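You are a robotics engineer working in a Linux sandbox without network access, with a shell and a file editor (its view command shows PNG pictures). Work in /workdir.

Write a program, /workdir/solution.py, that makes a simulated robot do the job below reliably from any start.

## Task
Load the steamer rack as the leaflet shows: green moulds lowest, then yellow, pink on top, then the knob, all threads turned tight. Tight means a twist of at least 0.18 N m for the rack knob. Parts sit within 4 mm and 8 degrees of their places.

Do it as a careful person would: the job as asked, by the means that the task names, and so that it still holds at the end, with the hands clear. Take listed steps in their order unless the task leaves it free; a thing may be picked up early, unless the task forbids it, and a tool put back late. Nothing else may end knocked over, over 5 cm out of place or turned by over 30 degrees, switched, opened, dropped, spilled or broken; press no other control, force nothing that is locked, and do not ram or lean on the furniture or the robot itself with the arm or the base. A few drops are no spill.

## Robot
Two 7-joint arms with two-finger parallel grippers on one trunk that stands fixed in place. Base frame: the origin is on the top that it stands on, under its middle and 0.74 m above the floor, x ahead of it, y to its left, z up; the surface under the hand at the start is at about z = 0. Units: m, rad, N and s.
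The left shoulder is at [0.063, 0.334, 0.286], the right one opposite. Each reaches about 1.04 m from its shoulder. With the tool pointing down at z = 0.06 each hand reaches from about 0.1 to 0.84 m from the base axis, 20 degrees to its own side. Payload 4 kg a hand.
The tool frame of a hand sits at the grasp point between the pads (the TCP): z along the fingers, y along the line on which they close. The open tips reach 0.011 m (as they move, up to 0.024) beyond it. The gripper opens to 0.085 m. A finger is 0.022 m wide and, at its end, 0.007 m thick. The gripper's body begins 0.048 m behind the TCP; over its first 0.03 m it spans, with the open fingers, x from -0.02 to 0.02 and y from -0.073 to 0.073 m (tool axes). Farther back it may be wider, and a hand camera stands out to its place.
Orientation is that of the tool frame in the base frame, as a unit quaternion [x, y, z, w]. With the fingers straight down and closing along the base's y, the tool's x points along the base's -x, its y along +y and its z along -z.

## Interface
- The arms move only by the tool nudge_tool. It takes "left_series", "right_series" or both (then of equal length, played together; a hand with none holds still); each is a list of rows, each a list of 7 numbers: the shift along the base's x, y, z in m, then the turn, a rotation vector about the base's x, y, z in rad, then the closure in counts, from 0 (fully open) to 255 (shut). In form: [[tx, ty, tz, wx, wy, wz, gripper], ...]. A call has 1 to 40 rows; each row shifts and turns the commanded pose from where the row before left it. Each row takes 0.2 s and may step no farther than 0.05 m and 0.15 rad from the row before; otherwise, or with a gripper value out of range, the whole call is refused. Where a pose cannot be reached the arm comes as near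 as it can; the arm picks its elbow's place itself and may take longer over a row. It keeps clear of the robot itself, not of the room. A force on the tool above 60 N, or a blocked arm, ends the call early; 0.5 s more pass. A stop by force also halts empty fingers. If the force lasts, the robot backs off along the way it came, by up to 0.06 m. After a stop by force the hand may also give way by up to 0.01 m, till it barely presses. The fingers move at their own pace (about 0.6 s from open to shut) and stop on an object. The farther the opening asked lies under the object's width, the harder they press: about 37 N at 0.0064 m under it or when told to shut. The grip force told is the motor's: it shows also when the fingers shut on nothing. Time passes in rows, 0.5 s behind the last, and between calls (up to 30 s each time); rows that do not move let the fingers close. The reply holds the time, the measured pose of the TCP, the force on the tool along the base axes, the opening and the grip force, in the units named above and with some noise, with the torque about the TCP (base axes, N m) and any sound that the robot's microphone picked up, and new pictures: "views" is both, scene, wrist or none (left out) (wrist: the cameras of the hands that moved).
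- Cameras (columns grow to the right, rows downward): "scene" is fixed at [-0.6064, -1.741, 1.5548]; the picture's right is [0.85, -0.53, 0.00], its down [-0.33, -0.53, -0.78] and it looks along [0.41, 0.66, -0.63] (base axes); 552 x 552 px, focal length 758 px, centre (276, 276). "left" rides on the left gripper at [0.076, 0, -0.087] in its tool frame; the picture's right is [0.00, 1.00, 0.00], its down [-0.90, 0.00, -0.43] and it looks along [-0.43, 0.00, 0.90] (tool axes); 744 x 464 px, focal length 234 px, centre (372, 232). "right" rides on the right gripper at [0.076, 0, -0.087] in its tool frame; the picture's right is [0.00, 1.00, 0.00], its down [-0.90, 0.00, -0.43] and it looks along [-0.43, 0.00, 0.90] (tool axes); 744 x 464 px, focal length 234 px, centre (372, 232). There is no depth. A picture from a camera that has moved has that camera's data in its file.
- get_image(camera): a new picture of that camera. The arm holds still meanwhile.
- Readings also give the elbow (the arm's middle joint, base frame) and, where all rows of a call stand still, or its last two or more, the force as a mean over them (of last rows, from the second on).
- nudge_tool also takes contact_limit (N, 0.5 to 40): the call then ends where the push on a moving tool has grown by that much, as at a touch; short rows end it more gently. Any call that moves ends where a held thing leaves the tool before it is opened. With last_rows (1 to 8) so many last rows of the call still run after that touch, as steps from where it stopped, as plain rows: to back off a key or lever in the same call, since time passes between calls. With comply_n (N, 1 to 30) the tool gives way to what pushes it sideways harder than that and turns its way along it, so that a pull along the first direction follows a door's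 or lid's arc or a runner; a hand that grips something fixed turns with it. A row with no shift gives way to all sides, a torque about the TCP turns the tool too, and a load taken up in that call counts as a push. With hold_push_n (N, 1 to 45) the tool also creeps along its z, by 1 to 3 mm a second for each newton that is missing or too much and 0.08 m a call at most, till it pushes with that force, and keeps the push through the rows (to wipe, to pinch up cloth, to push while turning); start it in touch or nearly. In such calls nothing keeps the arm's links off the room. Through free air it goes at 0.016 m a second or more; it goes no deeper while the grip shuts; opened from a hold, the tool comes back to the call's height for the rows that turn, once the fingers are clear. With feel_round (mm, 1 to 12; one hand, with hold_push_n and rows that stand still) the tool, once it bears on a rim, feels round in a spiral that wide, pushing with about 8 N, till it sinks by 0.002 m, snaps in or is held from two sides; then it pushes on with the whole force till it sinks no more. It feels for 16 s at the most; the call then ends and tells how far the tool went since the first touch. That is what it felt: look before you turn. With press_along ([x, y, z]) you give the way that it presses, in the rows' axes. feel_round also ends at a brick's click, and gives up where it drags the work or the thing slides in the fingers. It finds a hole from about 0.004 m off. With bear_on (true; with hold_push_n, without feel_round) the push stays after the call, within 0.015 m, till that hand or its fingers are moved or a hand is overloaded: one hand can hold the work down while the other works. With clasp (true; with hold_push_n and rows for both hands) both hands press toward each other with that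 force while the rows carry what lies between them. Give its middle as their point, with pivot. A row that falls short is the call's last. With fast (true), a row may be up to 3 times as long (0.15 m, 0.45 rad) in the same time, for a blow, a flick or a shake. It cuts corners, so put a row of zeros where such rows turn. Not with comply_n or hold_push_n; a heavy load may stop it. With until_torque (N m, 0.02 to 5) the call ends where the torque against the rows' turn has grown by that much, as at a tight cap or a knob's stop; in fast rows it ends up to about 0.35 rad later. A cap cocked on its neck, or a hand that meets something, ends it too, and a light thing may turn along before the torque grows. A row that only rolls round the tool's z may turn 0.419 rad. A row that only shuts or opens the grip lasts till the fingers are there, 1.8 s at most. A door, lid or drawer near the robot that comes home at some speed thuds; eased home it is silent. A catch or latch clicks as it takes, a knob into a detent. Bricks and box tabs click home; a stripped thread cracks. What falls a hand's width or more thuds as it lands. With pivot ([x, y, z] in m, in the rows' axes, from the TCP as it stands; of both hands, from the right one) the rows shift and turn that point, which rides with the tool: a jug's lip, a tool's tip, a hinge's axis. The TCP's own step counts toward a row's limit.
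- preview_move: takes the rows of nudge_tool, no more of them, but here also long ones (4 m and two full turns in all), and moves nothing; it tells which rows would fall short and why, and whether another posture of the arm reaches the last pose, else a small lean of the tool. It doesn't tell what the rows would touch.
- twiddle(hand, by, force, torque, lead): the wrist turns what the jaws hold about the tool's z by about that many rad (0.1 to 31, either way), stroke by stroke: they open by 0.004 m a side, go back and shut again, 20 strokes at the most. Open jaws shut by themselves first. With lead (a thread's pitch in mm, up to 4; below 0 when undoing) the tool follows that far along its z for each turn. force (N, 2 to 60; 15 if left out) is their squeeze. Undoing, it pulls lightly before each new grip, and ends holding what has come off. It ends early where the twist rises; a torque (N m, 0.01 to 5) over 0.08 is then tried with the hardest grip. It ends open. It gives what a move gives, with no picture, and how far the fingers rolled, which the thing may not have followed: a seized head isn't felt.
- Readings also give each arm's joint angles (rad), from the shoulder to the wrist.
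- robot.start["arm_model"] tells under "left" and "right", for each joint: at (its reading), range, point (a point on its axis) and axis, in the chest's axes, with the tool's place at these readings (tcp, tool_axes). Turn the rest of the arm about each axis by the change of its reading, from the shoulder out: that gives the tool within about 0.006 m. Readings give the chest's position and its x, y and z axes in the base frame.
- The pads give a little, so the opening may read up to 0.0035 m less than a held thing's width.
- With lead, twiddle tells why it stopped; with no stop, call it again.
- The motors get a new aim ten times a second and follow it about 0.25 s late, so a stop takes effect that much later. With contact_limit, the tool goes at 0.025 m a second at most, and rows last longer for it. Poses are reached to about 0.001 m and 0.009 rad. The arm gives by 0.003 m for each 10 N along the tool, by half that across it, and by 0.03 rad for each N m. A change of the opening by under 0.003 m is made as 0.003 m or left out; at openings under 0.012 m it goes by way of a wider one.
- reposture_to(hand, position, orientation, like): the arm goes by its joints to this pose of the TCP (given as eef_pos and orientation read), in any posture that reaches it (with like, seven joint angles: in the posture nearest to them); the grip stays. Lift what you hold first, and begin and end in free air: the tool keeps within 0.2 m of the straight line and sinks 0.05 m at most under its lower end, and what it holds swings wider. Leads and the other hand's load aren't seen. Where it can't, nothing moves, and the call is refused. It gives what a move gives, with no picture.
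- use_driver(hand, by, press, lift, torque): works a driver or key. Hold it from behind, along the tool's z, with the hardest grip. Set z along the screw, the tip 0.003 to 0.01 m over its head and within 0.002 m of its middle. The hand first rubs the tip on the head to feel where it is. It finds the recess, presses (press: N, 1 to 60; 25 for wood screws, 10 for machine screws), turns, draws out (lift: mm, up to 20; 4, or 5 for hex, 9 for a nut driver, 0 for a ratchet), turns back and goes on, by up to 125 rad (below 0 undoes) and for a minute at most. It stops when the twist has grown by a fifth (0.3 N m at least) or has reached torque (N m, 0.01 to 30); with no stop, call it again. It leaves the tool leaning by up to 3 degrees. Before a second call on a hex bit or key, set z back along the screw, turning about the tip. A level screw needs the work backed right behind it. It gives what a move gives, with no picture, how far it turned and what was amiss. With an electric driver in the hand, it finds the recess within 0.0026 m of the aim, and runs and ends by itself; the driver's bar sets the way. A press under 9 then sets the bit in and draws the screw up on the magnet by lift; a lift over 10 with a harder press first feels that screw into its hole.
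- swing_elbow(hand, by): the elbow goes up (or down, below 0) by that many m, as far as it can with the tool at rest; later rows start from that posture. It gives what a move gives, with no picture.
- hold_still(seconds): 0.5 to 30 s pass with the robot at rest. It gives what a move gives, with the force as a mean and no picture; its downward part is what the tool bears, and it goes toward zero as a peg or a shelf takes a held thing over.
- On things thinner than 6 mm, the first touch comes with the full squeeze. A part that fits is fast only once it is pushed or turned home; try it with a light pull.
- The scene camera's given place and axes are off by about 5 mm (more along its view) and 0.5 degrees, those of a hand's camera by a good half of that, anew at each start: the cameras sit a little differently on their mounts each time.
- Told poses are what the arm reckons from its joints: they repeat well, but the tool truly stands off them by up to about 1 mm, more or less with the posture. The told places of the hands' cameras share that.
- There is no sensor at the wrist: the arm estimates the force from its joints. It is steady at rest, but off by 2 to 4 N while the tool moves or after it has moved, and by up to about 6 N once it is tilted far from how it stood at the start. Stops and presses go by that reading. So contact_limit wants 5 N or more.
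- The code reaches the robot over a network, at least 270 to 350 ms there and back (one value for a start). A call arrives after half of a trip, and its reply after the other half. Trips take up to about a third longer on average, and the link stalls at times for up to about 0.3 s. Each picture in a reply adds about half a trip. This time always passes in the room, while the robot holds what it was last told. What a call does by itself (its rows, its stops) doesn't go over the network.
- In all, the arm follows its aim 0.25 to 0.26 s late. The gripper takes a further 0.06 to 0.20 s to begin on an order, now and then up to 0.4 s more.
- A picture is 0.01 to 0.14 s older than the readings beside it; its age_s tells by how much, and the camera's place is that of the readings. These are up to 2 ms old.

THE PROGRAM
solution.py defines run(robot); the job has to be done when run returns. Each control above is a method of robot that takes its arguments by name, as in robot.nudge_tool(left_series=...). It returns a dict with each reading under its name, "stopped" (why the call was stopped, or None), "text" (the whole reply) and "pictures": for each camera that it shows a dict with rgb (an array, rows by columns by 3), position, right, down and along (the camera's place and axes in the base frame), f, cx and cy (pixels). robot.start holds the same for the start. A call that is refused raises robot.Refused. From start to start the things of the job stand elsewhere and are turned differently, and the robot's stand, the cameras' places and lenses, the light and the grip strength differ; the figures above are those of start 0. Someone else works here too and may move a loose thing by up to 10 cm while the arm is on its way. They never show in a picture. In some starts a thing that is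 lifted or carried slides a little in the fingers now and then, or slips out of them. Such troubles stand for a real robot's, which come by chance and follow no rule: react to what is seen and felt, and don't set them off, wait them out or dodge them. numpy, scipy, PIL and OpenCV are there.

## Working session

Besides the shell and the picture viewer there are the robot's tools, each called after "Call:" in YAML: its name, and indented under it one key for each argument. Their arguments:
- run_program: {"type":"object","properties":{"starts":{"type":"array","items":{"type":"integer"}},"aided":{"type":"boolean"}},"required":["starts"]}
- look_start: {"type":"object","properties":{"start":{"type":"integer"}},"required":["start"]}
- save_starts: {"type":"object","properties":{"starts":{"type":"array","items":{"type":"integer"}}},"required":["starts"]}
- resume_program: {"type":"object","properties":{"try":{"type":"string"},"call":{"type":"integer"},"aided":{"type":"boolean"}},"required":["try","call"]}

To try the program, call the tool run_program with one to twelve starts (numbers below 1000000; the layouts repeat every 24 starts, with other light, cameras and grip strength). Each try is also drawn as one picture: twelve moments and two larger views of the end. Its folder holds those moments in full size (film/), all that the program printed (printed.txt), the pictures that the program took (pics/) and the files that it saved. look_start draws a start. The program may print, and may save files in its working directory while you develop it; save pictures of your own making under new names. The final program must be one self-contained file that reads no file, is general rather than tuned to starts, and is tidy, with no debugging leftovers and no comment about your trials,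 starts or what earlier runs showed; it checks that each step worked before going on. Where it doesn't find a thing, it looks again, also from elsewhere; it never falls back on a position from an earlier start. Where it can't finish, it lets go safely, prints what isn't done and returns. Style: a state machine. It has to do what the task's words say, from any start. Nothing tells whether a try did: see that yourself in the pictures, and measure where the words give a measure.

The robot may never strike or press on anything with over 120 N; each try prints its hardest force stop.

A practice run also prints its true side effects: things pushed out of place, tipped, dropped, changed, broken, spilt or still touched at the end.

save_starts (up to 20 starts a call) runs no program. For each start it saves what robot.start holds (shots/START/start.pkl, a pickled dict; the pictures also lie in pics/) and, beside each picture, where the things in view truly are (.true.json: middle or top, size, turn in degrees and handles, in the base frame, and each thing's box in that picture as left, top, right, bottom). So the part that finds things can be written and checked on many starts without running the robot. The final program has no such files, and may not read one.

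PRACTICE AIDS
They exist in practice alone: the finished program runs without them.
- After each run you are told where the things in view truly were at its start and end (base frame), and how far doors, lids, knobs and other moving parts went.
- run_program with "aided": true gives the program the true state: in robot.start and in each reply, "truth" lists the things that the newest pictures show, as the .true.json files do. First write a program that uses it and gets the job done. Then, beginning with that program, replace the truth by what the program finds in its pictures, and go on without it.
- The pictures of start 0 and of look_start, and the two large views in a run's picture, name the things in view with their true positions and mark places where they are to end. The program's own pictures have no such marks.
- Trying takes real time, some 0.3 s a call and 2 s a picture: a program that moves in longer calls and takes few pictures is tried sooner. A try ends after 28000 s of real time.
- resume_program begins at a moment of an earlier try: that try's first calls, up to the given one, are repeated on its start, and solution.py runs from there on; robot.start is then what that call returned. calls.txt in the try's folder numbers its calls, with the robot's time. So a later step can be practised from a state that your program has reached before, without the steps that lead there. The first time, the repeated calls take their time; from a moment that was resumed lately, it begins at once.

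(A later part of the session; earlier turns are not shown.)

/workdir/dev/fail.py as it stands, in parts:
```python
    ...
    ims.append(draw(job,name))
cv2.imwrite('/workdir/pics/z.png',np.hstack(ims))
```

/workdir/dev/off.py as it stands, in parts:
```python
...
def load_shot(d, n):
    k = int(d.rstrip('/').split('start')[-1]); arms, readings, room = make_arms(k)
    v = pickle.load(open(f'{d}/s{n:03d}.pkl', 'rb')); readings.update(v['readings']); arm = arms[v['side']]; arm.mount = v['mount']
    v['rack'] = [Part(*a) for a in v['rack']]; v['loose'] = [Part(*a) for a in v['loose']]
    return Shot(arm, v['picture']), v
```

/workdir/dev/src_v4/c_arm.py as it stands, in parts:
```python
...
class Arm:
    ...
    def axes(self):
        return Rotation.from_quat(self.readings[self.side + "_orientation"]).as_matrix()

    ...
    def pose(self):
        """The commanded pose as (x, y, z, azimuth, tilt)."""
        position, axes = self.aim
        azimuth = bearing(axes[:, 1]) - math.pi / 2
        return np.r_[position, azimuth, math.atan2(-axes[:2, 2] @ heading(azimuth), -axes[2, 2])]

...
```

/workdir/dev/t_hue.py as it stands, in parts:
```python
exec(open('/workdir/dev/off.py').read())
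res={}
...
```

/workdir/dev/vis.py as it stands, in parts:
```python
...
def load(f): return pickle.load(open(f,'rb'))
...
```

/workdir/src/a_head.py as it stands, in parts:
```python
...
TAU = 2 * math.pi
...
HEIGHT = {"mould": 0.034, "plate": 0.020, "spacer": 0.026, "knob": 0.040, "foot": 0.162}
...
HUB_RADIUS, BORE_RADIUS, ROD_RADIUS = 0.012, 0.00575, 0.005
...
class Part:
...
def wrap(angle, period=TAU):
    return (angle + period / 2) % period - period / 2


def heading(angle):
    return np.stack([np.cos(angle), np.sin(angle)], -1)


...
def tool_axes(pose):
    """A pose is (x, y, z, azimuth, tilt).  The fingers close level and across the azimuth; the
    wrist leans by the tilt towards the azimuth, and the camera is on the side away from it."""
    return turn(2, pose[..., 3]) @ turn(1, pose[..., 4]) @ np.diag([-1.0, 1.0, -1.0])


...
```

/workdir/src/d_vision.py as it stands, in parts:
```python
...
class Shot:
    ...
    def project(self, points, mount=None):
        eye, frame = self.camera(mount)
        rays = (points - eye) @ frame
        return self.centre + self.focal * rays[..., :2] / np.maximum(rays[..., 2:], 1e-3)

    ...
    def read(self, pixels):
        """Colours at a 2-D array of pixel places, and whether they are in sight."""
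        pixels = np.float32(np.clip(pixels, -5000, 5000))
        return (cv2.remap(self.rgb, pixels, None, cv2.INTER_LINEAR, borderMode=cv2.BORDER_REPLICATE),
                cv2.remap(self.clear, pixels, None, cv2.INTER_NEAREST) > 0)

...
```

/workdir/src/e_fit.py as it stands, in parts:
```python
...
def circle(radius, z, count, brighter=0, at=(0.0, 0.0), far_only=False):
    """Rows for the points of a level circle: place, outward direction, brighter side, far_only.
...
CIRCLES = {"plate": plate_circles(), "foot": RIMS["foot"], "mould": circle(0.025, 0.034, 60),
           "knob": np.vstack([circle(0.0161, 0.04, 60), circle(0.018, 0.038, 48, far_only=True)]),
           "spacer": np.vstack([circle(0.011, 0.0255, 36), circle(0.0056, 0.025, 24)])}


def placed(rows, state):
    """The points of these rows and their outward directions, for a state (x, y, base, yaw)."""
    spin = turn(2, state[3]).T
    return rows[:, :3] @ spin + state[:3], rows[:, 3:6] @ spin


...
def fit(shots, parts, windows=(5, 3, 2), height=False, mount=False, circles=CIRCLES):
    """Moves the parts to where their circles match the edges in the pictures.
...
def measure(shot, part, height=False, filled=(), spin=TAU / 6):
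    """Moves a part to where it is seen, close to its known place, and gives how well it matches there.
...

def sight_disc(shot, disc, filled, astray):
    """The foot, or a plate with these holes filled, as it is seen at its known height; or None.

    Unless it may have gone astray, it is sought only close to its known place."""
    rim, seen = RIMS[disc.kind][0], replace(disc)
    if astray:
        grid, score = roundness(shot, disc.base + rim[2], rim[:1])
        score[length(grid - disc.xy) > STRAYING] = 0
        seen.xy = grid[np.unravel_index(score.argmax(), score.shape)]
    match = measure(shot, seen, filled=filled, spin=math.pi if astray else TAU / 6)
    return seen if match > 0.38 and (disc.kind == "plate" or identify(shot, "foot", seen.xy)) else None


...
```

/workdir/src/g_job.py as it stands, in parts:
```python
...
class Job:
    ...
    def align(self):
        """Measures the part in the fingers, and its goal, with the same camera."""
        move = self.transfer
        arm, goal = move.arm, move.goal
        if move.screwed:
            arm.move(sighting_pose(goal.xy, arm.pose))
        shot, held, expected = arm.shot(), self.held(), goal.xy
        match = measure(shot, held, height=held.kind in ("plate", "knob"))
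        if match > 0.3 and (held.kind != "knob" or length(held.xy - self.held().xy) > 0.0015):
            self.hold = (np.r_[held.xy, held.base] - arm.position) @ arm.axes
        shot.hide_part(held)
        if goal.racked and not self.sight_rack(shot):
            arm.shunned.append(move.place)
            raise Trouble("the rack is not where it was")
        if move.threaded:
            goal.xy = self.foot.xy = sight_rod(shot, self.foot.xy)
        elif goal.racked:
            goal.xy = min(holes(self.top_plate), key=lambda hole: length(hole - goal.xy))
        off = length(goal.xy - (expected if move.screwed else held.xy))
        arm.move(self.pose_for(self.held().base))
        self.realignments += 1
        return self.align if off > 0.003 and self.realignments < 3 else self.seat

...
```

```bash
cd /workdir; grep -B16 "^!!  seat" runs/024_start38/log.txt | cut -c1-260 | head -12; grep "#139 " runs/024_start44/log.txt | cut -c200-600; grep -h -A2 "== align" runs/024*/log.txt | grep -o "('rac[sk][pn]'[^)]*)\]" | head -40 | cut -c1-80 | paste - - ; grep -h -A3 "== align" runs/024*/log.txt | grep "fit spacer\|fit knob" | sed 's/->.* d / d /' | paste - - - 
```

```text
== carry (rack 9)
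  #188 t418.4 l 3 {} pos [0.4748 0.5329 0.0504] F [-1.0, 0.6, 1.1] M [-0.19, -0.13, -0.21] open 0.0221 grip 32.0 q [-0.1   0.74 -0.06  2.13  1.54  0.66 -2.7 ] stop None 
  #189 t420.1 l 4 {} pos [0.4736 0.5307 0.1108] F [-3.1, -0.6, 0.8] M [-0.05, -0.37, -0.4] open 0.0221 grip 31.7 q [-0.13  0.58 -0.1   2.12  1.32  0.71 -2.43] stop None 
  #190 t427.1 l 31 {} pos [ 0.3926 -0.0054  0.2275] F [-0.5, 1.4, 0.5] M [-0.12, 0.16, -0.1] open 0.0221 grip 31.8 q [ 0.64  0.42 -0.7   1.98  1.16  1.01 -2.02] stop None 
== align (rack 9)
  #191 shot s035 left
    truth near rack: [('yelmo', [0.378, -0.043, 0.082], -75.0, 0), ('yelmo', [0.448, -0.007, 0.082], -44.0, 0), ('racsp', [0.401, -0.004, 0.067], 114.0, 0), ('stepl', [0.402, -0.004, 0.09], -93.0, 0)]
  fit spacer n1 -> [ 0.4011 -0.0029] base 0.1869 yaw -75.0 d [-1.1  1.9  0. ] match [0.29]
  fit plate n1 -> [ 0.402  -0.0058] base 0.0800 yaw 10.9 d [ 0.2 -0.7  0. ] match [0.74]
  fit plate n1 -> [ 0.402  -0.0058] base 0.0800 yaw -3.6 d [-0.1  0.   0. ] match [0.82]
  disc plate (array([ 0.1, -0.7]), -0.0)
  rod [ 0.4023 -0.0054] [ 0.8 -0.5]

('racsp', [0.195, -0.211, 0.199], 68.0, 0)]	('racsp', [0.403, 0.0, 0.2], -61.0, 1)]
('racsp', [0.404, -0.004, 0.2], 114.0, 1)]	('racsp', [0.255, -0.003, 0.199], 61.0, 3)]
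('racsp', [0.26, 0.006, 0.2], 11.0, 1)]	('racsp', [0.299, -0.157, 0.199], -40.0, 1)]
('racsp', [0.427, -0.027, 0.201], 163.0, 1)]	
  fit spacer n1  d [0.5 0.3 0. ] match [0.56]	  fit spacer n1  d [-0.4  0.3  0. ] match [0.5]	  fit spacer n1  d [0.1 0.7 0. ] match [0.5]
  fit spacer n1  d [0.8 1.  0. ] match [0.51]	  fit spacer n1  d [0.5 0.4 0. ] match [0.7]	  fit spacer n1  d [-0.5  0.4  0. ] match [0.65]
  fit spacer n1  d [1.4 1.3 0. ] match [0.68]	  fit spacer n1  d [1.1 1.  0. ] match [0.38]	  fit spacer n1  d [-0.   1.1  0. ] match [0.61]
  fit spacer n1  d [-0.4  1.   0. ] match [0.46]	  fit spacer n1  d [ 1.9 -1.3  0. ] match [0.4]	  fit spacer n1  d [-1.1  1.9  0. ] match [0.29]
  fit spacer n1  d [ 0.3 -0.6  0. ] match [0.48]	  fit spacer n1  d [-0.4 -0.3  0. ] match [0.54]	  fit spacer n1  d [0.7 1.3 0. ] match [0.53]
  fit spacer n1  d [-1.4  0.6  0. ] match [0.62]	  fit spacer n1  d [-1.6  0.5  0. ] match [0.62]	  fit spacer n1  d [-1.5  0.8  0. ] match [0.45]
  fit spacer n1  d [-0.9  0.7  0. ] match [0.63]	  fit spacer n1  d [ 2.  -0.5  0. ] match [0.7]	  fit spacer n1  d [ 1.1 -0.4  0. ] match [0.54]
  fit spacer n1  d [1.2 0.  0. ] match [0.72]	  fit spacer n1  d [0.8 1.6 0. ] match [0.64]	
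```

```bash
cd /workdir; grep "#139 " runs/024_start44/log.txt | cut -c150-700; cat > dev/t_held.py <<'E'
exec(open('/workdir/dev/off.py').read())
kind=sys.argv[1]; ims=[]
for d in sys.argv[2:]:
    for f in sorted(glob.glob(d+'/s*.pkl')):
        n=int(f[-7:-4]); v=pickle.load(open(f,'rb'))
        if v['state']!='align' or v['move']['part'][0]!=kind: continue
        shot,v=load_shot(d,n); part=Part(*v['move']['part']); pick=v['move']['pick']; hold=(np.r_[part.xy,part.base]-pick[:3])@tool_axes(pick); p=shot.arm.position+shot.arm.axes@hold
        shot.arm.aim=shot.arm.position,shot.arm.axes
        held=replace(part,xy=p[:2],base=p[2],yaw=part.yaw+wrap(shot.arm.pose[3]-pick[3])); m=measure(shot,held,held.kind in('plate','knob'))
        c=np.int32(shot.project(np.r_[p[:2],p[2]+HEIGHT[kind]])); R=36 if kind!='knob' else 50; S=260/R/2
        im=cv2.resize(np.ascontiguousarray(np.asarray(v['picture']['rgb'])[c[1]-R:c[1]+R,c[0]-R:c[0]+R,::-1]),(260,260),interpolation=cv2.INTER_CUBIC)
        for q in shot.project(placed(CIRCLES[kind],(*held.xy,held.base,held.yaw))[0]): cv2.circle(im,tuple(np.int32((q-c+R+.5)*S).tolist()),1,(0,0,255),-1)
        t=[t for t in v['truth'] or [] if t['name'].endswith(kind) and t['centre'][2]>.17]
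        cv2.putText(im,f"{d[-2:]}/{n} m{m:.2f} "+(f"tilt{t[0]['tilt']} {((held.xy-t[0]['centre'][:2])*1000).round(1)}" if t else ''),(2,12),0,.42,(0,255,255)); ims.append(im)
while len(ims)%6: ims.append(ims[0]*0)
cv2.imwrite('/workdir/pics/z.png',np.vstack([np.hstack(ims[i:i+6]) for i in range(0,len(ims),6)]))
E
rm -f pics/z.png; python3 dev/t_held.py spacer runs/024_*
```

```text
4  0.92 -1.89  2.08  0.86  1.49 -0.34] stop None 
```

View /workdir/pics/z.png

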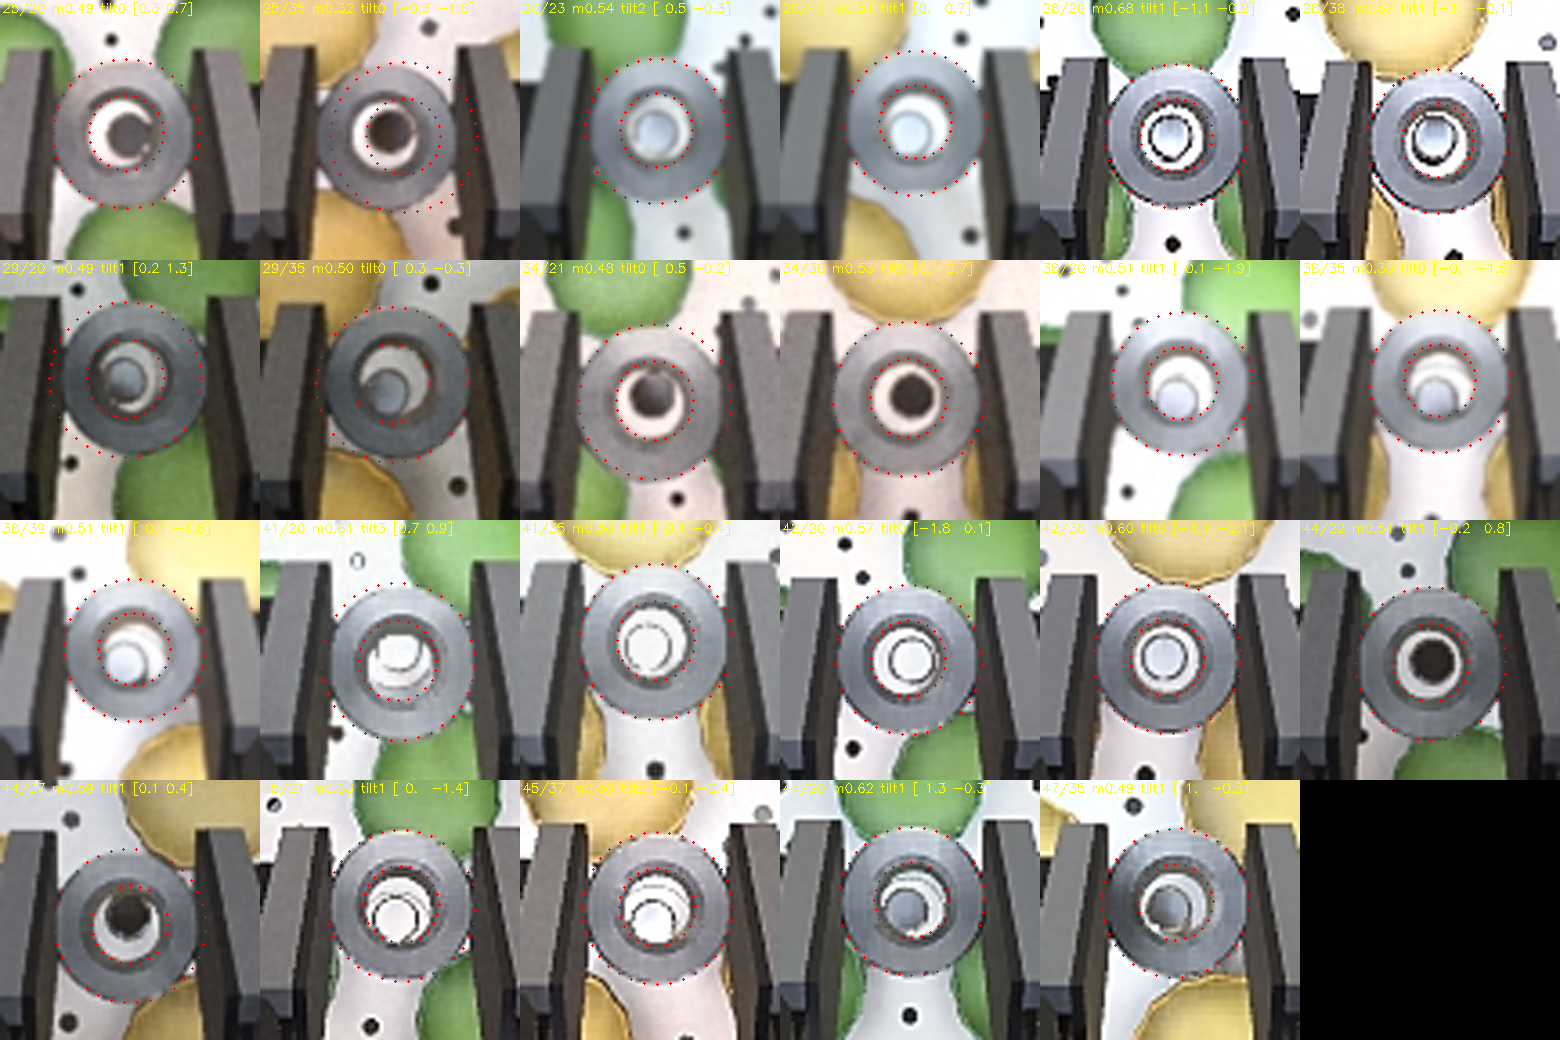

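```bash
cd /workdir; python3 - <<'E'
s=open('src/e_fit.py').read()
def rep(a,b):
    global s
    assert s.count(a)==1,a
    s=s.replace(a,b)
rep('''circle(0.0056, 0.025, 24)])}
''','''circle(0.0056, 0.025, 24)])}
DOWN_THE_BORE = {"spacer": np.vstack([circle(0.011, 0.0255, 24), circle(BORE_RADIUS, 0, 48)])}
''')
rep('''def sight_disc(shot''','''def measure_held(shot, part):
    """The same for a part in the fingers; of a spacer it is the bore's lower end that counts."""
    if part.kind == "spacer":
        return fit([shot], [part], (5, 3, 2), circles=DOWN_THE_BORE)[0]
    return measure(shot, part, height=part.kind != "mould")


def sight_disc(shot''')
open('src/e_fit.py','w').write(s)
s=open('src/g_job.py').read()
rep('''measure(shot, held, height=held.kind in ("plate", "knob"))''','measure_held(shot, held)')
open('src/g_job.py','w').write(s)
s=open('dev/t_held.py').read()
rep("measure(shot,held,held.kind in('plate','knob'))","measure_held(shot,held)")
rep("placed(CIRCLES[kind]","placed({**CIRCLES,**DOWN_THE_BORE}[kind]")
open('dev/t_held.py','w').write(s)
E
rm -f pics/z.png; python3 dev/t_held.py spacer runs/024_*
```

```text
(no output)
```

View /workdir/pics/z.png

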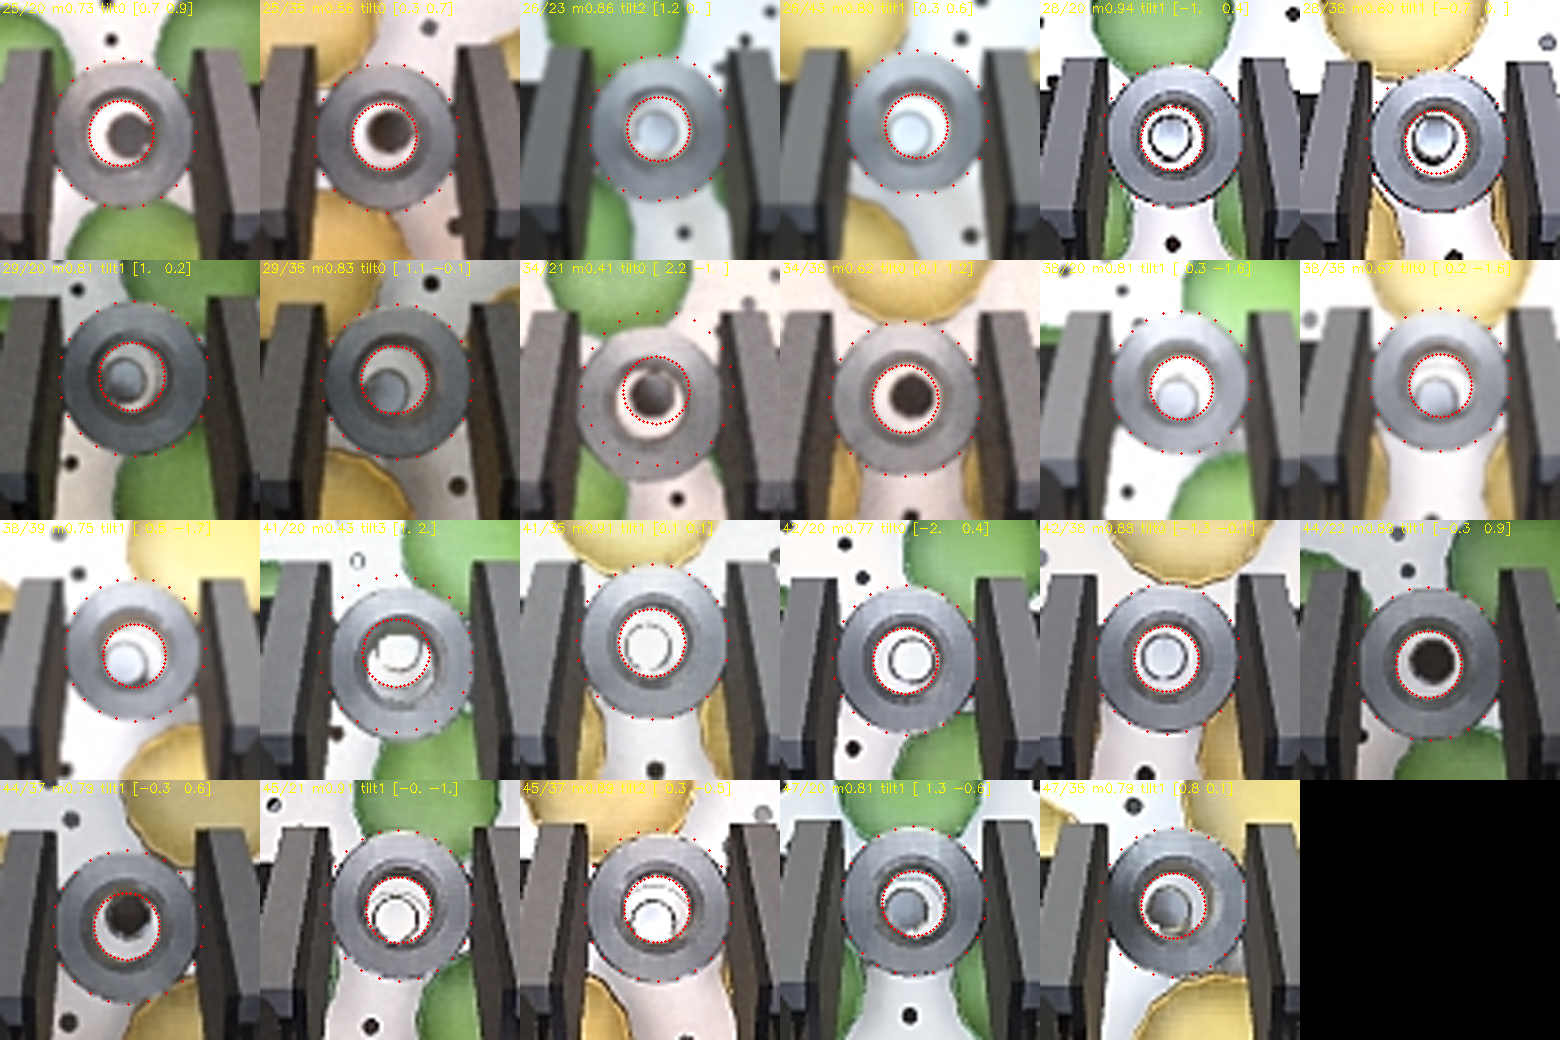

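```bash
cd /workdir; python3 - <<'E'
s=open('src/e_fit.py').read()
def rep(a,b):
    global s
    assert s.count(a)==1,a
    s=s.replace(a,b)
rep('circle(BORE_RADIUS, 0, 48)','circle(BORE_RADIUS, 0, 48, -1)')
rep('''    if part.kind == "spacer":
        return fit([shot], [part], (5, 3, 2), circles=DOWN_THE_BORE)[0]
    return measure(shot, part, height=part.kind != "mould")
''','''    if part.kind != "spacer":
        return measure(shot, part, height=part.kind != "mould")
    guesses = [replace(part, xy=xy) for xy in (part.xy, *(part.xy + 0.0025 * heading(np.arange(6) * TAU / 6)))]
    matches = [fit([shot], [guess], (4, 3, 2), circles=DOWN_THE_BORE)[0] for guess in guesses]
    part.xy = guesses[np.argmax(matches)].xy
    return max(matches)
''')
open('src/e_fit.py','w').write(s)
E
rm -f pics/z.png; python3 dev/t_held.py spacer runs/024_*; cp pics/z.png pics/z1.png;  python3 dev/t_held.py knob runs/024_* runs/019_*; python3 -c "
import cv2,numpy as np
cv2.imwrite('pics/z.png',np.vstack([cv2.imread('pics/z1.png')[520:],cv2.imread('pics/z.png')]))"
```

```text
(no output)
```

View /workdir/pics/z.png

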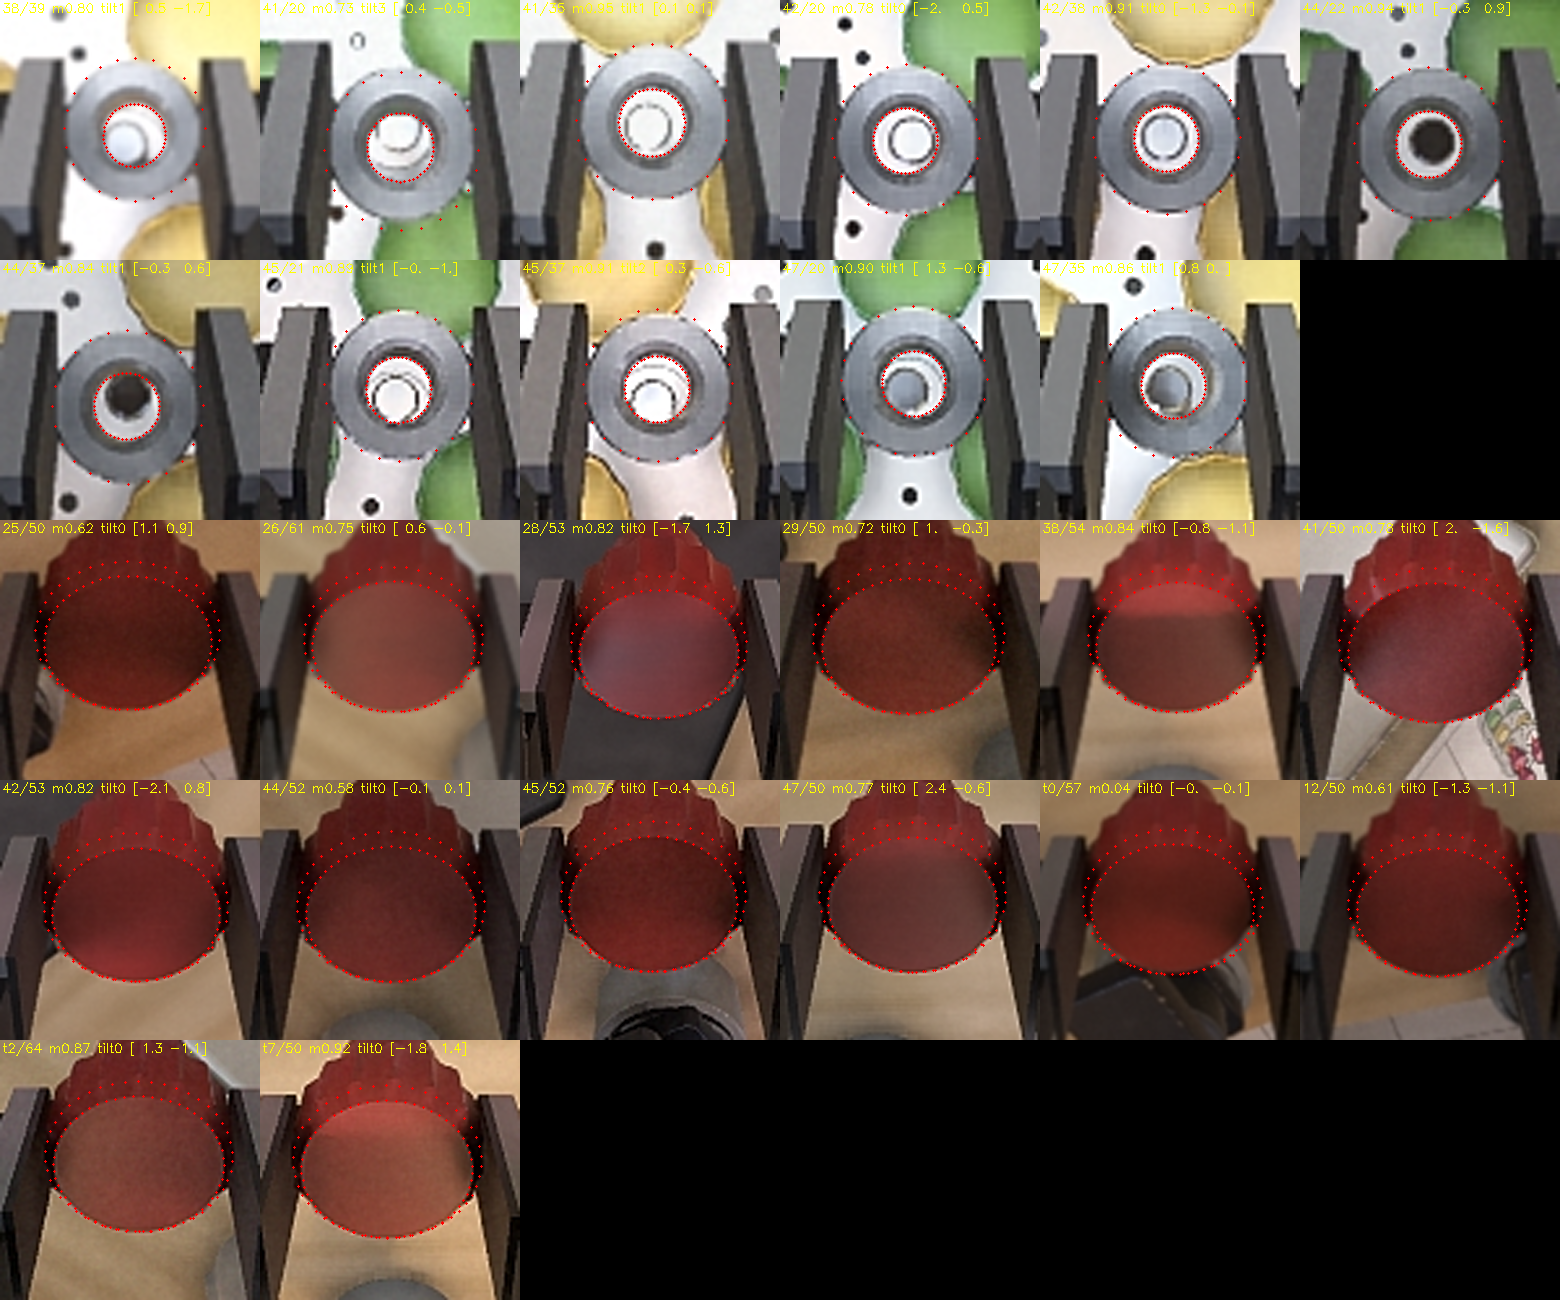

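```bash
cd /workdir && wc -l src/*.py dev/dbg.py && cat src/a_head.py src/b_kin.py
```

```text
  130 src/a_head.py
  213 src/b_kin.py
  440 src/c_arm.py
  150 src/d_vision.py
  148 src/e_fit.py
  200 src/f_plan.py
  496 src/g_job.py
   78 dev/dbg.py
 1855 total
"""Loads the steamer rack as its leaflet shows.

Order of work: plate, three green moulds, spacer, plate, three yellow moulds, spacer, plate,
three pink moulds, knob.  Every part is round, so it is found and measured by fitting circles
to the hand cameras' pictures.  Every move is first played through on a model of arms and room.
Lengths are in m and angles in rad, in the base frame unless a comment says otherwise.
"""
import math
from collections import Counter
from dataclasses import dataclass, field, replace
from itertools import islice

import cv2
import numpy as np
from scipy.optimize import least_squares
from scipy.spatial.distance import cdist
from scipy.spatial.transform import Rotation

TAU = 2 * math.pi
UP = np.array([0.0, 0.0, 1.0])

# ---------------------------------------------------------------------------------- the parts

MOULD_COLOURS = ("green", "yellow", "pink")          # from the lowest tier to the top one
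RADIUS = {"mould": 0.026, "plate": 0.075, "spacer": 0.011, "knob": 0.019, "foot": 0.07}
HEIGHT = {"mould": 0.034, "plate": 0.020, "spacer": 0.026, "knob": 0.040, "foot": 0.162}
TRAY_FLOOR = 0.004
SHEET = 0.003                                        # thickness of a plate
HUB_RADIUS, BORE_RADIUS, ROD_RADIUS = 0.012, 0.00575, 0.005
HOLE_RADIUS, HOLE_OFFSET = 0.023, 0.046
VENT_RADIUS = 0.0027
VENTS = ((0.034, 0.0), (0.048, 0.0), (0.062, 0.0), (0.066, 0.2443), (0.066, -0.2443))
COLLAR_TOP = 0.034                                   # the lowest plate rests here
TIER = HEIGHT["plate"] + HEIGHT["spacer"]
MOULD_SEAT = 0.019                                   # a seated mould's rim above its plate's underside
ROD_TOP = HEIGHT["foot"]
STRAYING = 0.14                                      # how far a part is taken to get by itself


class Trouble(Exception):
    """A step did not work out; the state machine decides what to do about it."""


@dataclass(eq=False)
class Part:
    kind: str
    xy: np.ndarray
    base: float = 0.0                                # height of its underside
    yaw: float = 0.0                                 # plates: the way from the hub to a hole
    colour: str = ""
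    views: list = field(default_factory=list)        # pictures taken since it has stood there

    @property
    def top(self):
        return self.base + HEIGHT[self.kind]

    @property
    def racked(self):
        """Whether it is up on the rack, and not on the table or a tray."""
        return self.base > 0.012

    @property
    def name(self):
        return f"{self.colour} {self.kind}".strip()


# ------------------------------------------------------------------------------ small geometry

def wrap(angle, period=TAU):
    return (angle + period / 2) % period - period / 2


def heading(angle):
    return np.stack([np.cos(angle), np.sin(angle)], -1)


def bearing(vector):
    return np.arctan2(vector[..., 1], vector[..., 0])


def length(vector):
    return np.sqrt(np.einsum("...i,...i", vector, vector))


def cross(a, b):
    return a[..., [1, 2, 0]] * b[..., [2, 0, 1]] - a[..., [2, 0, 1]] * b[..., [1, 2, 0]]


def turn(axis, angle):
    """Rotation matrices about the x (0), y (1) or z (2) axis."""
    angle = np.asarray(angle, float)
    i, j = (axis + 1) % 3, (axis + 2) % 3
    matrix = np.zeros(angle.shape + (3, 3))
    matrix[..., axis, axis] = 1
    matrix[..., i, i] = matrix[..., j, j] = np.cos(angle)
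    matrix[..., j, i] = np.sin(angle)
    matrix[..., i, j] = -np.sin(angle)
    return matrix


def transposed(matrix):
    return np.swapaxes(matrix, -1, -2)


def tool_axes(pose):
    """A pose is (x, y, z, azimuth, tilt).  The fingers close level and across the azimuth; the
    wrist leans by the tilt towards the azimuth, and the camera is on the side away from it."""
    return turn(2, pose[..., 3]) @ turn(1, pose[..., 4]) @ np.diag([-1.0, 1.0, -1.0])


def resample(corners, step, swing, ease=False):
    """Poses along a polyline of poses, at most about `step` and `swing` apart."""
    corners = np.asarray(corners, float)
    delta = np.diff(corners, axis=0)
    cost = np.maximum(length(delta[:, :3]) / step, length(delta[:, 3:]) / swing) + 1e-9
    reach = np.r_[0, np.cumsum(cost)]
    share = np.linspace(0, 1, math.ceil(reach[-1] * (1.5 if ease else 1)) + 1)
    if ease:
        share = share * share * (3 - 2 * share)
    return np.stack([np.interp(share * reach[-1], reach, column) for column in corners.T], -1)


def raised(pose, by):
    return pose + np.array([0, 0, by, 0, 0])


def turned(pose, by):
    return pose + np.array([0, 0, 0, by, 0])


# ---------------------------------------------------------------------------------- kinematics

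class Kinematics:
    """One arm's chain.  All methods take whole arrays of postures or poses."""

    def __init__(self, model, chest):
        self.at = np.array(model["at"])
        self.low, self.high = np.array(model["range"]).T
        points, axes = np.array(model["point"]) + chest, np.array(model["axis"])
        axes /= length(axes)[:, None]
        self.hinges = np.stack([np.c_[points, np.ones(7)], np.c_[axes, np.zeros(7)]], -1)
        self.twists = np.zeros((7, 4, 4))
        self.twists[:, :3, :3] = cross(np.eye(3), axes[:, None])
        self.twists[:, :3, 3] = cross(points, axes)
        self.tool = np.r_[np.c_[np.array(model["tool_axes"]).T, model["tcp"] + chest], [(0, 0, 0, 1)]]
        joints, axes, tcp, self.upright_tool = self.forward(np.zeros(7))
        self.sense = np.sign(axes.sum(1))
        self.shoulder = np.r_[joints[0, :2], joints[1, 2]]
        self.upper, self.fore, self.reach = np.diff(np.r_[joints[[1, 3, 5], 2], tcp[2]])

    def forward(self, q):
        """Joint points, joint axes, TCP and tool axes."""
        angle = (q - self.at)[..., None, None]
        frames = np.eye(4) + np.sin(angle) * self.twists + (1 - np.cos(angle)) * (self.twists @ self.twists)
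        for i in range(1, 7):
            frames[..., i, :, :] = frames[..., i - 1, :, :] @ frames[..., i, :, :]
        hinges, tool = frames @ self.hinges, frames[..., 6, :3, :] @ self.tool
        return hinges[..., :3, 0], hinges[..., :3, 1], tool[..., 3], tool[..., :3]

    def jacobian(self, q):
        """The tool's motion for each joint (7 by 6), the elbow's rise for each, TCP and tool axes."""
        joints, hinges, tcp, tool = self.forward(q)
        rise = cross(hinges, joints[..., 3:4, :] - joints)[..., 2] * (np.arange(7) < 3)
        return np.concatenate([cross(hinges, tcp[..., None, :] - joints), hinges], -1), rise, tcp, tool

    def step(self, q, position, axes):
        """The least joint change towards a tool pose, as the arm itself makes it; the miss before it;
        and the joint change that lifts the elbow most with the tool at rest."""
        jacobian, rise, tcp, tool = self.jacobian(q)
        miss = np.concatenate([position - tcp, 0.5 * cross(transposed(tool), transposed(axes)).sum(-2)], -1)
        wanted = np.concatenate([miss[..., None], transposed(jacobian) @ rise[..., None]], -1)
        change = jacobian @ np.linalg.solve(transposed(jacobian) @ jacobian + 1e-6 * np.eye(6), wanted)
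        return q + change[..., 0], length(miss), rise - change[..., 1]

    def follow(self, q, poses):
        """The postures that rows along these poses lead through; NaN once the arm falls short."""
        track = []
        for position, axes in zip(poses[..., :3], tool_axes(poses)):
            moved = self.step(self.step(q, position, axes)[0], position, axes)[0]
            q = np.where(np.abs(moved - q).max(-1, keepdims=True) < 0.5, moved, np.nan)
            track.append(q)
        return np.array(track)

    def swings(self, q, leeway):
        """The postures on the elbow's way down and on its way up, with the tool at rest.

        They are NaN near the top of its circle: it stops short of it, and might leave it either way."""
        _, _, position, axes = self.forward(q)
        way, least_rate = np.array([[-1.0], [1.0]]), np.array([[0.02], [0.034]]) - 0.03 * leeway
        q, track, going, before = np.stack([q, q]), [], True, 0
        for _ in range(14):
            q, _, lift = self.step(q, position, axes)
            rate = length(lift)
            free = lift * (way / (rate + 1e-9))[..., None]
            going = going & (rate > least_rate) & ((free * before).sum(-1) >= 0)
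            track.append(np.where(going[..., None], q, np.nan))
            q, before = q + 0.17 * free, free
        return np.array(track)

    def agility(self, q):
        """How far a posture is from those in which the hand cannot move in some direction."""
        jacobian = self.jacobian(q)[0]
        return np.sqrt(np.abs(np.linalg.eigvalsh(transposed(jacobian) @ jacobian)[..., 0]))

    def postures(self, poses):
        """For each pose, postures over a range of elbow places; NaN where there is none."""
        position, axes = poses[:, None, :3], tool_axes(poses)[:, None]
        span = position - self.reach * axes[..., 2] - self.shoulder
        far = length(span)[..., None]
        along = (self.upper ** 2 - self.fore ** 2 + far ** 2) / (2 * far)
        side = cross(span, UP)
        side /= length(side)[..., None] + 1e-9
        swivel = np.radians(np.arange(-96, 97, 12))[:, None]
        ring = np.cos(swivel) * cross(side, span / far) + np.sin(swivel) * side
        elbow = span / far * along + np.sqrt(np.maximum(self.upper ** 2 - along ** 2, 0)) * ring
        q1, q2 = bearing(elbow), np.arccos(np.clip(elbow[..., 2] / length(elbow), -1, 1))
        frame = turn(2, q1) @ turn(1, q2)
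        fore = (transposed(frame) @ (span - elbow)[..., None])[..., 0]
        q3, q4 = bearing(fore), np.arccos(np.clip(fore[..., 2] / length(fore), -1, 1))
        rest = transposed(frame @ turn(2, q3) @ turn(1, q4)) @ axes @ self.upright_tool.T
        q5, q6 = bearing(rest[..., 2]), np.arccos(np.clip(rest[..., 2, 2], -1, 1))
        q7 = np.arctan2(rest[..., 2, 1], -rest[..., 2, 0])
        q = np.stack([q1, q2, q3, q4, q5, q6, q7], -1) * self.sense
        moved = self.step(q, position, axes)[0]
        return np.where(np.abs(moved - q).max(-1, keepdims=True) < 0.3, moved, np.nan)

    def slack(self, q):
        """The angle that each joint has left to its limit; the elbow may go closer to being folded."""
        return np.minimum(q - self.low, self.high + 0.1 * (np.arange(7) == 3) - q)

    def elbow_height(self, q):
        return self.forward(q)[0][..., 3, 2]

    def links(self, q):
        """Balls (x, y, z, radius) that cover upper arm and forearm, and the tool's pose."""
        joints, _, tcp, tool = self.forward(q)
        shoulder, elbow, wrist = (joints[..., i, None, :] for i in (1, 3, 5))
        centres = np.concatenate([shoulder + np.array([[0.4], [0.6], [0.8], [1]]) * (elbow - shoulder),
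                                  elbow + np.array([[0.25], [0.5], [0.75], [1]]) * (wrist - elbow)], -2)
        radii = np.broadcast_to([0.05, 0.05, 0.055, 0.065, 0.052, 0.048, 0.048, 0.055], centres.shape[:-1])
        return np.concatenate([centres, radii[..., None]], -1), tcp, tool


# ------------------------------------------------------------------------- the hand's own shape

CAMERA = np.array([0.076, 0.0, -0.087])              # tool frame
FULLY_OPEN = 0.085
PAD_HALF_WIDTH = 0.011
WRIST_BALLS = np.array([(0, 0, -0.25, 0.047), (0, 0, -0.2, 0.047), (0, 0, -0.145, 0.043),
                        (0.055, 0.025, -0.17, 0.025), (0.055, -0.025, -0.17, 0.025)])
BRACKET_BALLS = np.array([(0.077, 0, -0.1, 0.022), (-0.04, 0, -0.105, 0.024)])


def finger_reach(opening):
    """How far the finger tips stand beyond the TCP: they swing out as they close."""
    return math.sqrt(0.057 ** 2 - (opening / 2 - 0.005) ** 2) - 0.0321


def finger_balls(opening):
    """Balls (x, y, z, radius) in the tool frame that cover the fingers and the palm."""
    pad, tip = opening / 2, finger_reach(opening)
    balls = [(x, pad + 0.004, tip - z, 0.004) for x in (-0.0075, 0, 0.0075)
             for z in (0.0035, 0.011, 0.019, 0.027, 0.035)]
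    balls += [(0, pad + 0.008, tip - z, 0.007) for z in (0.011, 0.021, 0.031)]
    for x in (-0.011, 0, 0.011):
        balls += [(x, pad + y, tip - 0.044, 0.009) for y in (0.009, 0.022)]
        balls += [(x, y, z, 0.008) for y, z in np.linspace((pad + 0.008, tip - 0.053), (0.014, -0.08), 4)]
    for x in (-0.005, 0.005):
        balls += [(x, y, z, 0.01) for y, z in np.linspace((pad + 0.028, tip - 0.052), (0.062, -0.072), 3)]
    balls += [(0, 0.008, -0.06, 0.013), (0, 0.024, -0.076, 0.014), (0, 0.042, -0.084, 0.013)]
    balls = np.array(balls)
    return np.vstack([balls, balls * (1, -1, 1, 1)])


def carried(balls, position, axes):
    """Tool-frame balls in the base frame, for any number of tool poses."""
    centres = position[..., None, :] + balls[:, :3] @ transposed(axes)
    return np.concatenate([centres, np.broadcast_to(balls[:, 3:], centres.shape[:-1] + (1,))], -1)


# ------------------------------------------------------------------------------------ the room

FAR = 0.06                                           # gaps wider than this need not be exact


def post_gap(balls, posts):
    """Each ball's distance from the nearest upright cylinder (x, y, radius, bottom, top)."""
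    x, y, z, size = np.moveaxis(balls, -1, 0)
    gap = np.full(x.shape, FAR)
    for *middle, radius, bottom, top in posts:
        over = np.maximum(z - top, bottom - z)
        near = over - size < FAR
        if near.any():
            out, over = np.sqrt((x[near] - middle[0]) ** 2 + (y[near] - middle[1]) ** 2) - radius, over[near]
            apart = np.where((out > 0) & (over > 0), np.sqrt(out ** 2 + over ** 2), np.maximum(out, over))
            gap[near] = np.minimum(gap[near], apart - size[near])
    return gap


def ball_gap(balls, others):
    """Each ball's distance from the nearest of the others."""
    squares = ((balls[..., :3] ** 2).sum(-1)[..., None] + (others[..., None, :, :3] ** 2).sum(-1)
               - 2 * balls[..., :3] @ transposed(others[..., :3]))
    return (np.sqrt(np.abs(squares)) - others[..., None, :, 3]).min(-1) - balls[..., 3]


class Room:
    """The shelf overhead, the two walls, the leaflet and the robot's camera mast.

    Until the trays have been seen, walls and leaflet are taken to be as near as they can be."""
    SHELF_UNDERSIDE = 0.688
    MAST = ((0, 0, 0.058, 0, 0.12), (0.025, 0, 0.04, 0.11, 0.17), (-0.06, 0, 0.05, 0.11, 0.2),
            *((0.04 - 0.235 * z, 0, 0.034, z - 0.06, z + 0.06) for z in np.arange(0.2, 0.9, 0.12)))   # it leans back
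    CLUTTER = 0.06                                   # nothing loose on the table is higher
    TRAY_PLACES = np.array([(-0.047, -0.083), (-0.047, 0), (0.094, 0.083)])     # of the plates; x and y each sorted
    LAST_ROW = 0.081                                 # of the moulds, behind the shelf's front

    def __init__(self):
        self.shelf_front, self.back_wall, self.side_wall = 0.255, 0.64, 0.41
        self.leaflet_front, self.leaflet_side = 0.39, -0.08

    def fit_round(self, parts):
        """Widens the room by what is seen: the plates' tray stands in its corner, and the leaflet
        beside that tray, behind the last row of moulds."""
        plates = np.sort([part.xy for part in parts if part.kind == "plate"], axis=0)
        if len(plates):
            x, y = (plates - self.TRAY_PLACES[-len(plates):]).min(0)
            x = max([x] + sorted(part.xy[0] - self.LAST_ROW for part in parts if part.kind == "mould")[:-2])
            self.shelf_front = max(self.shelf_front, x)
            self.back_wall = max(self.back_wall, x + 0.37)
            self.side_wall = max(self.side_wall, y + 0.31)
            self.leaflet_front = max(self.leaflet_front, x + 0.133)
            self.leaflet_side = min(self.leaflet_side, (plates - self.TRAY_PLACES[:len(plates)])[:, 1].max() - 0.37)

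    def gap(self, balls):
        x, y, z, radius = np.moveaxis(balls, -1, 0)
        before, below = self.shelf_front - x, self.SHELF_UNDERSIDE - z
        shelf = np.where((before > 0) & (below > 0), np.hypot(before, below), np.maximum(before, below))
        leaflet = np.maximum.reduce([0.89 * (self.leaflet_front + 0.5 * z - x), z - 0.27, y - self.leaflet_side])
        nearest = np.minimum.reduce([shelf, leaflet, self.back_wall - x, self.side_wall - y])
        return np.minimum(nearest - radius, post_gap(balls, self.MAST))
```

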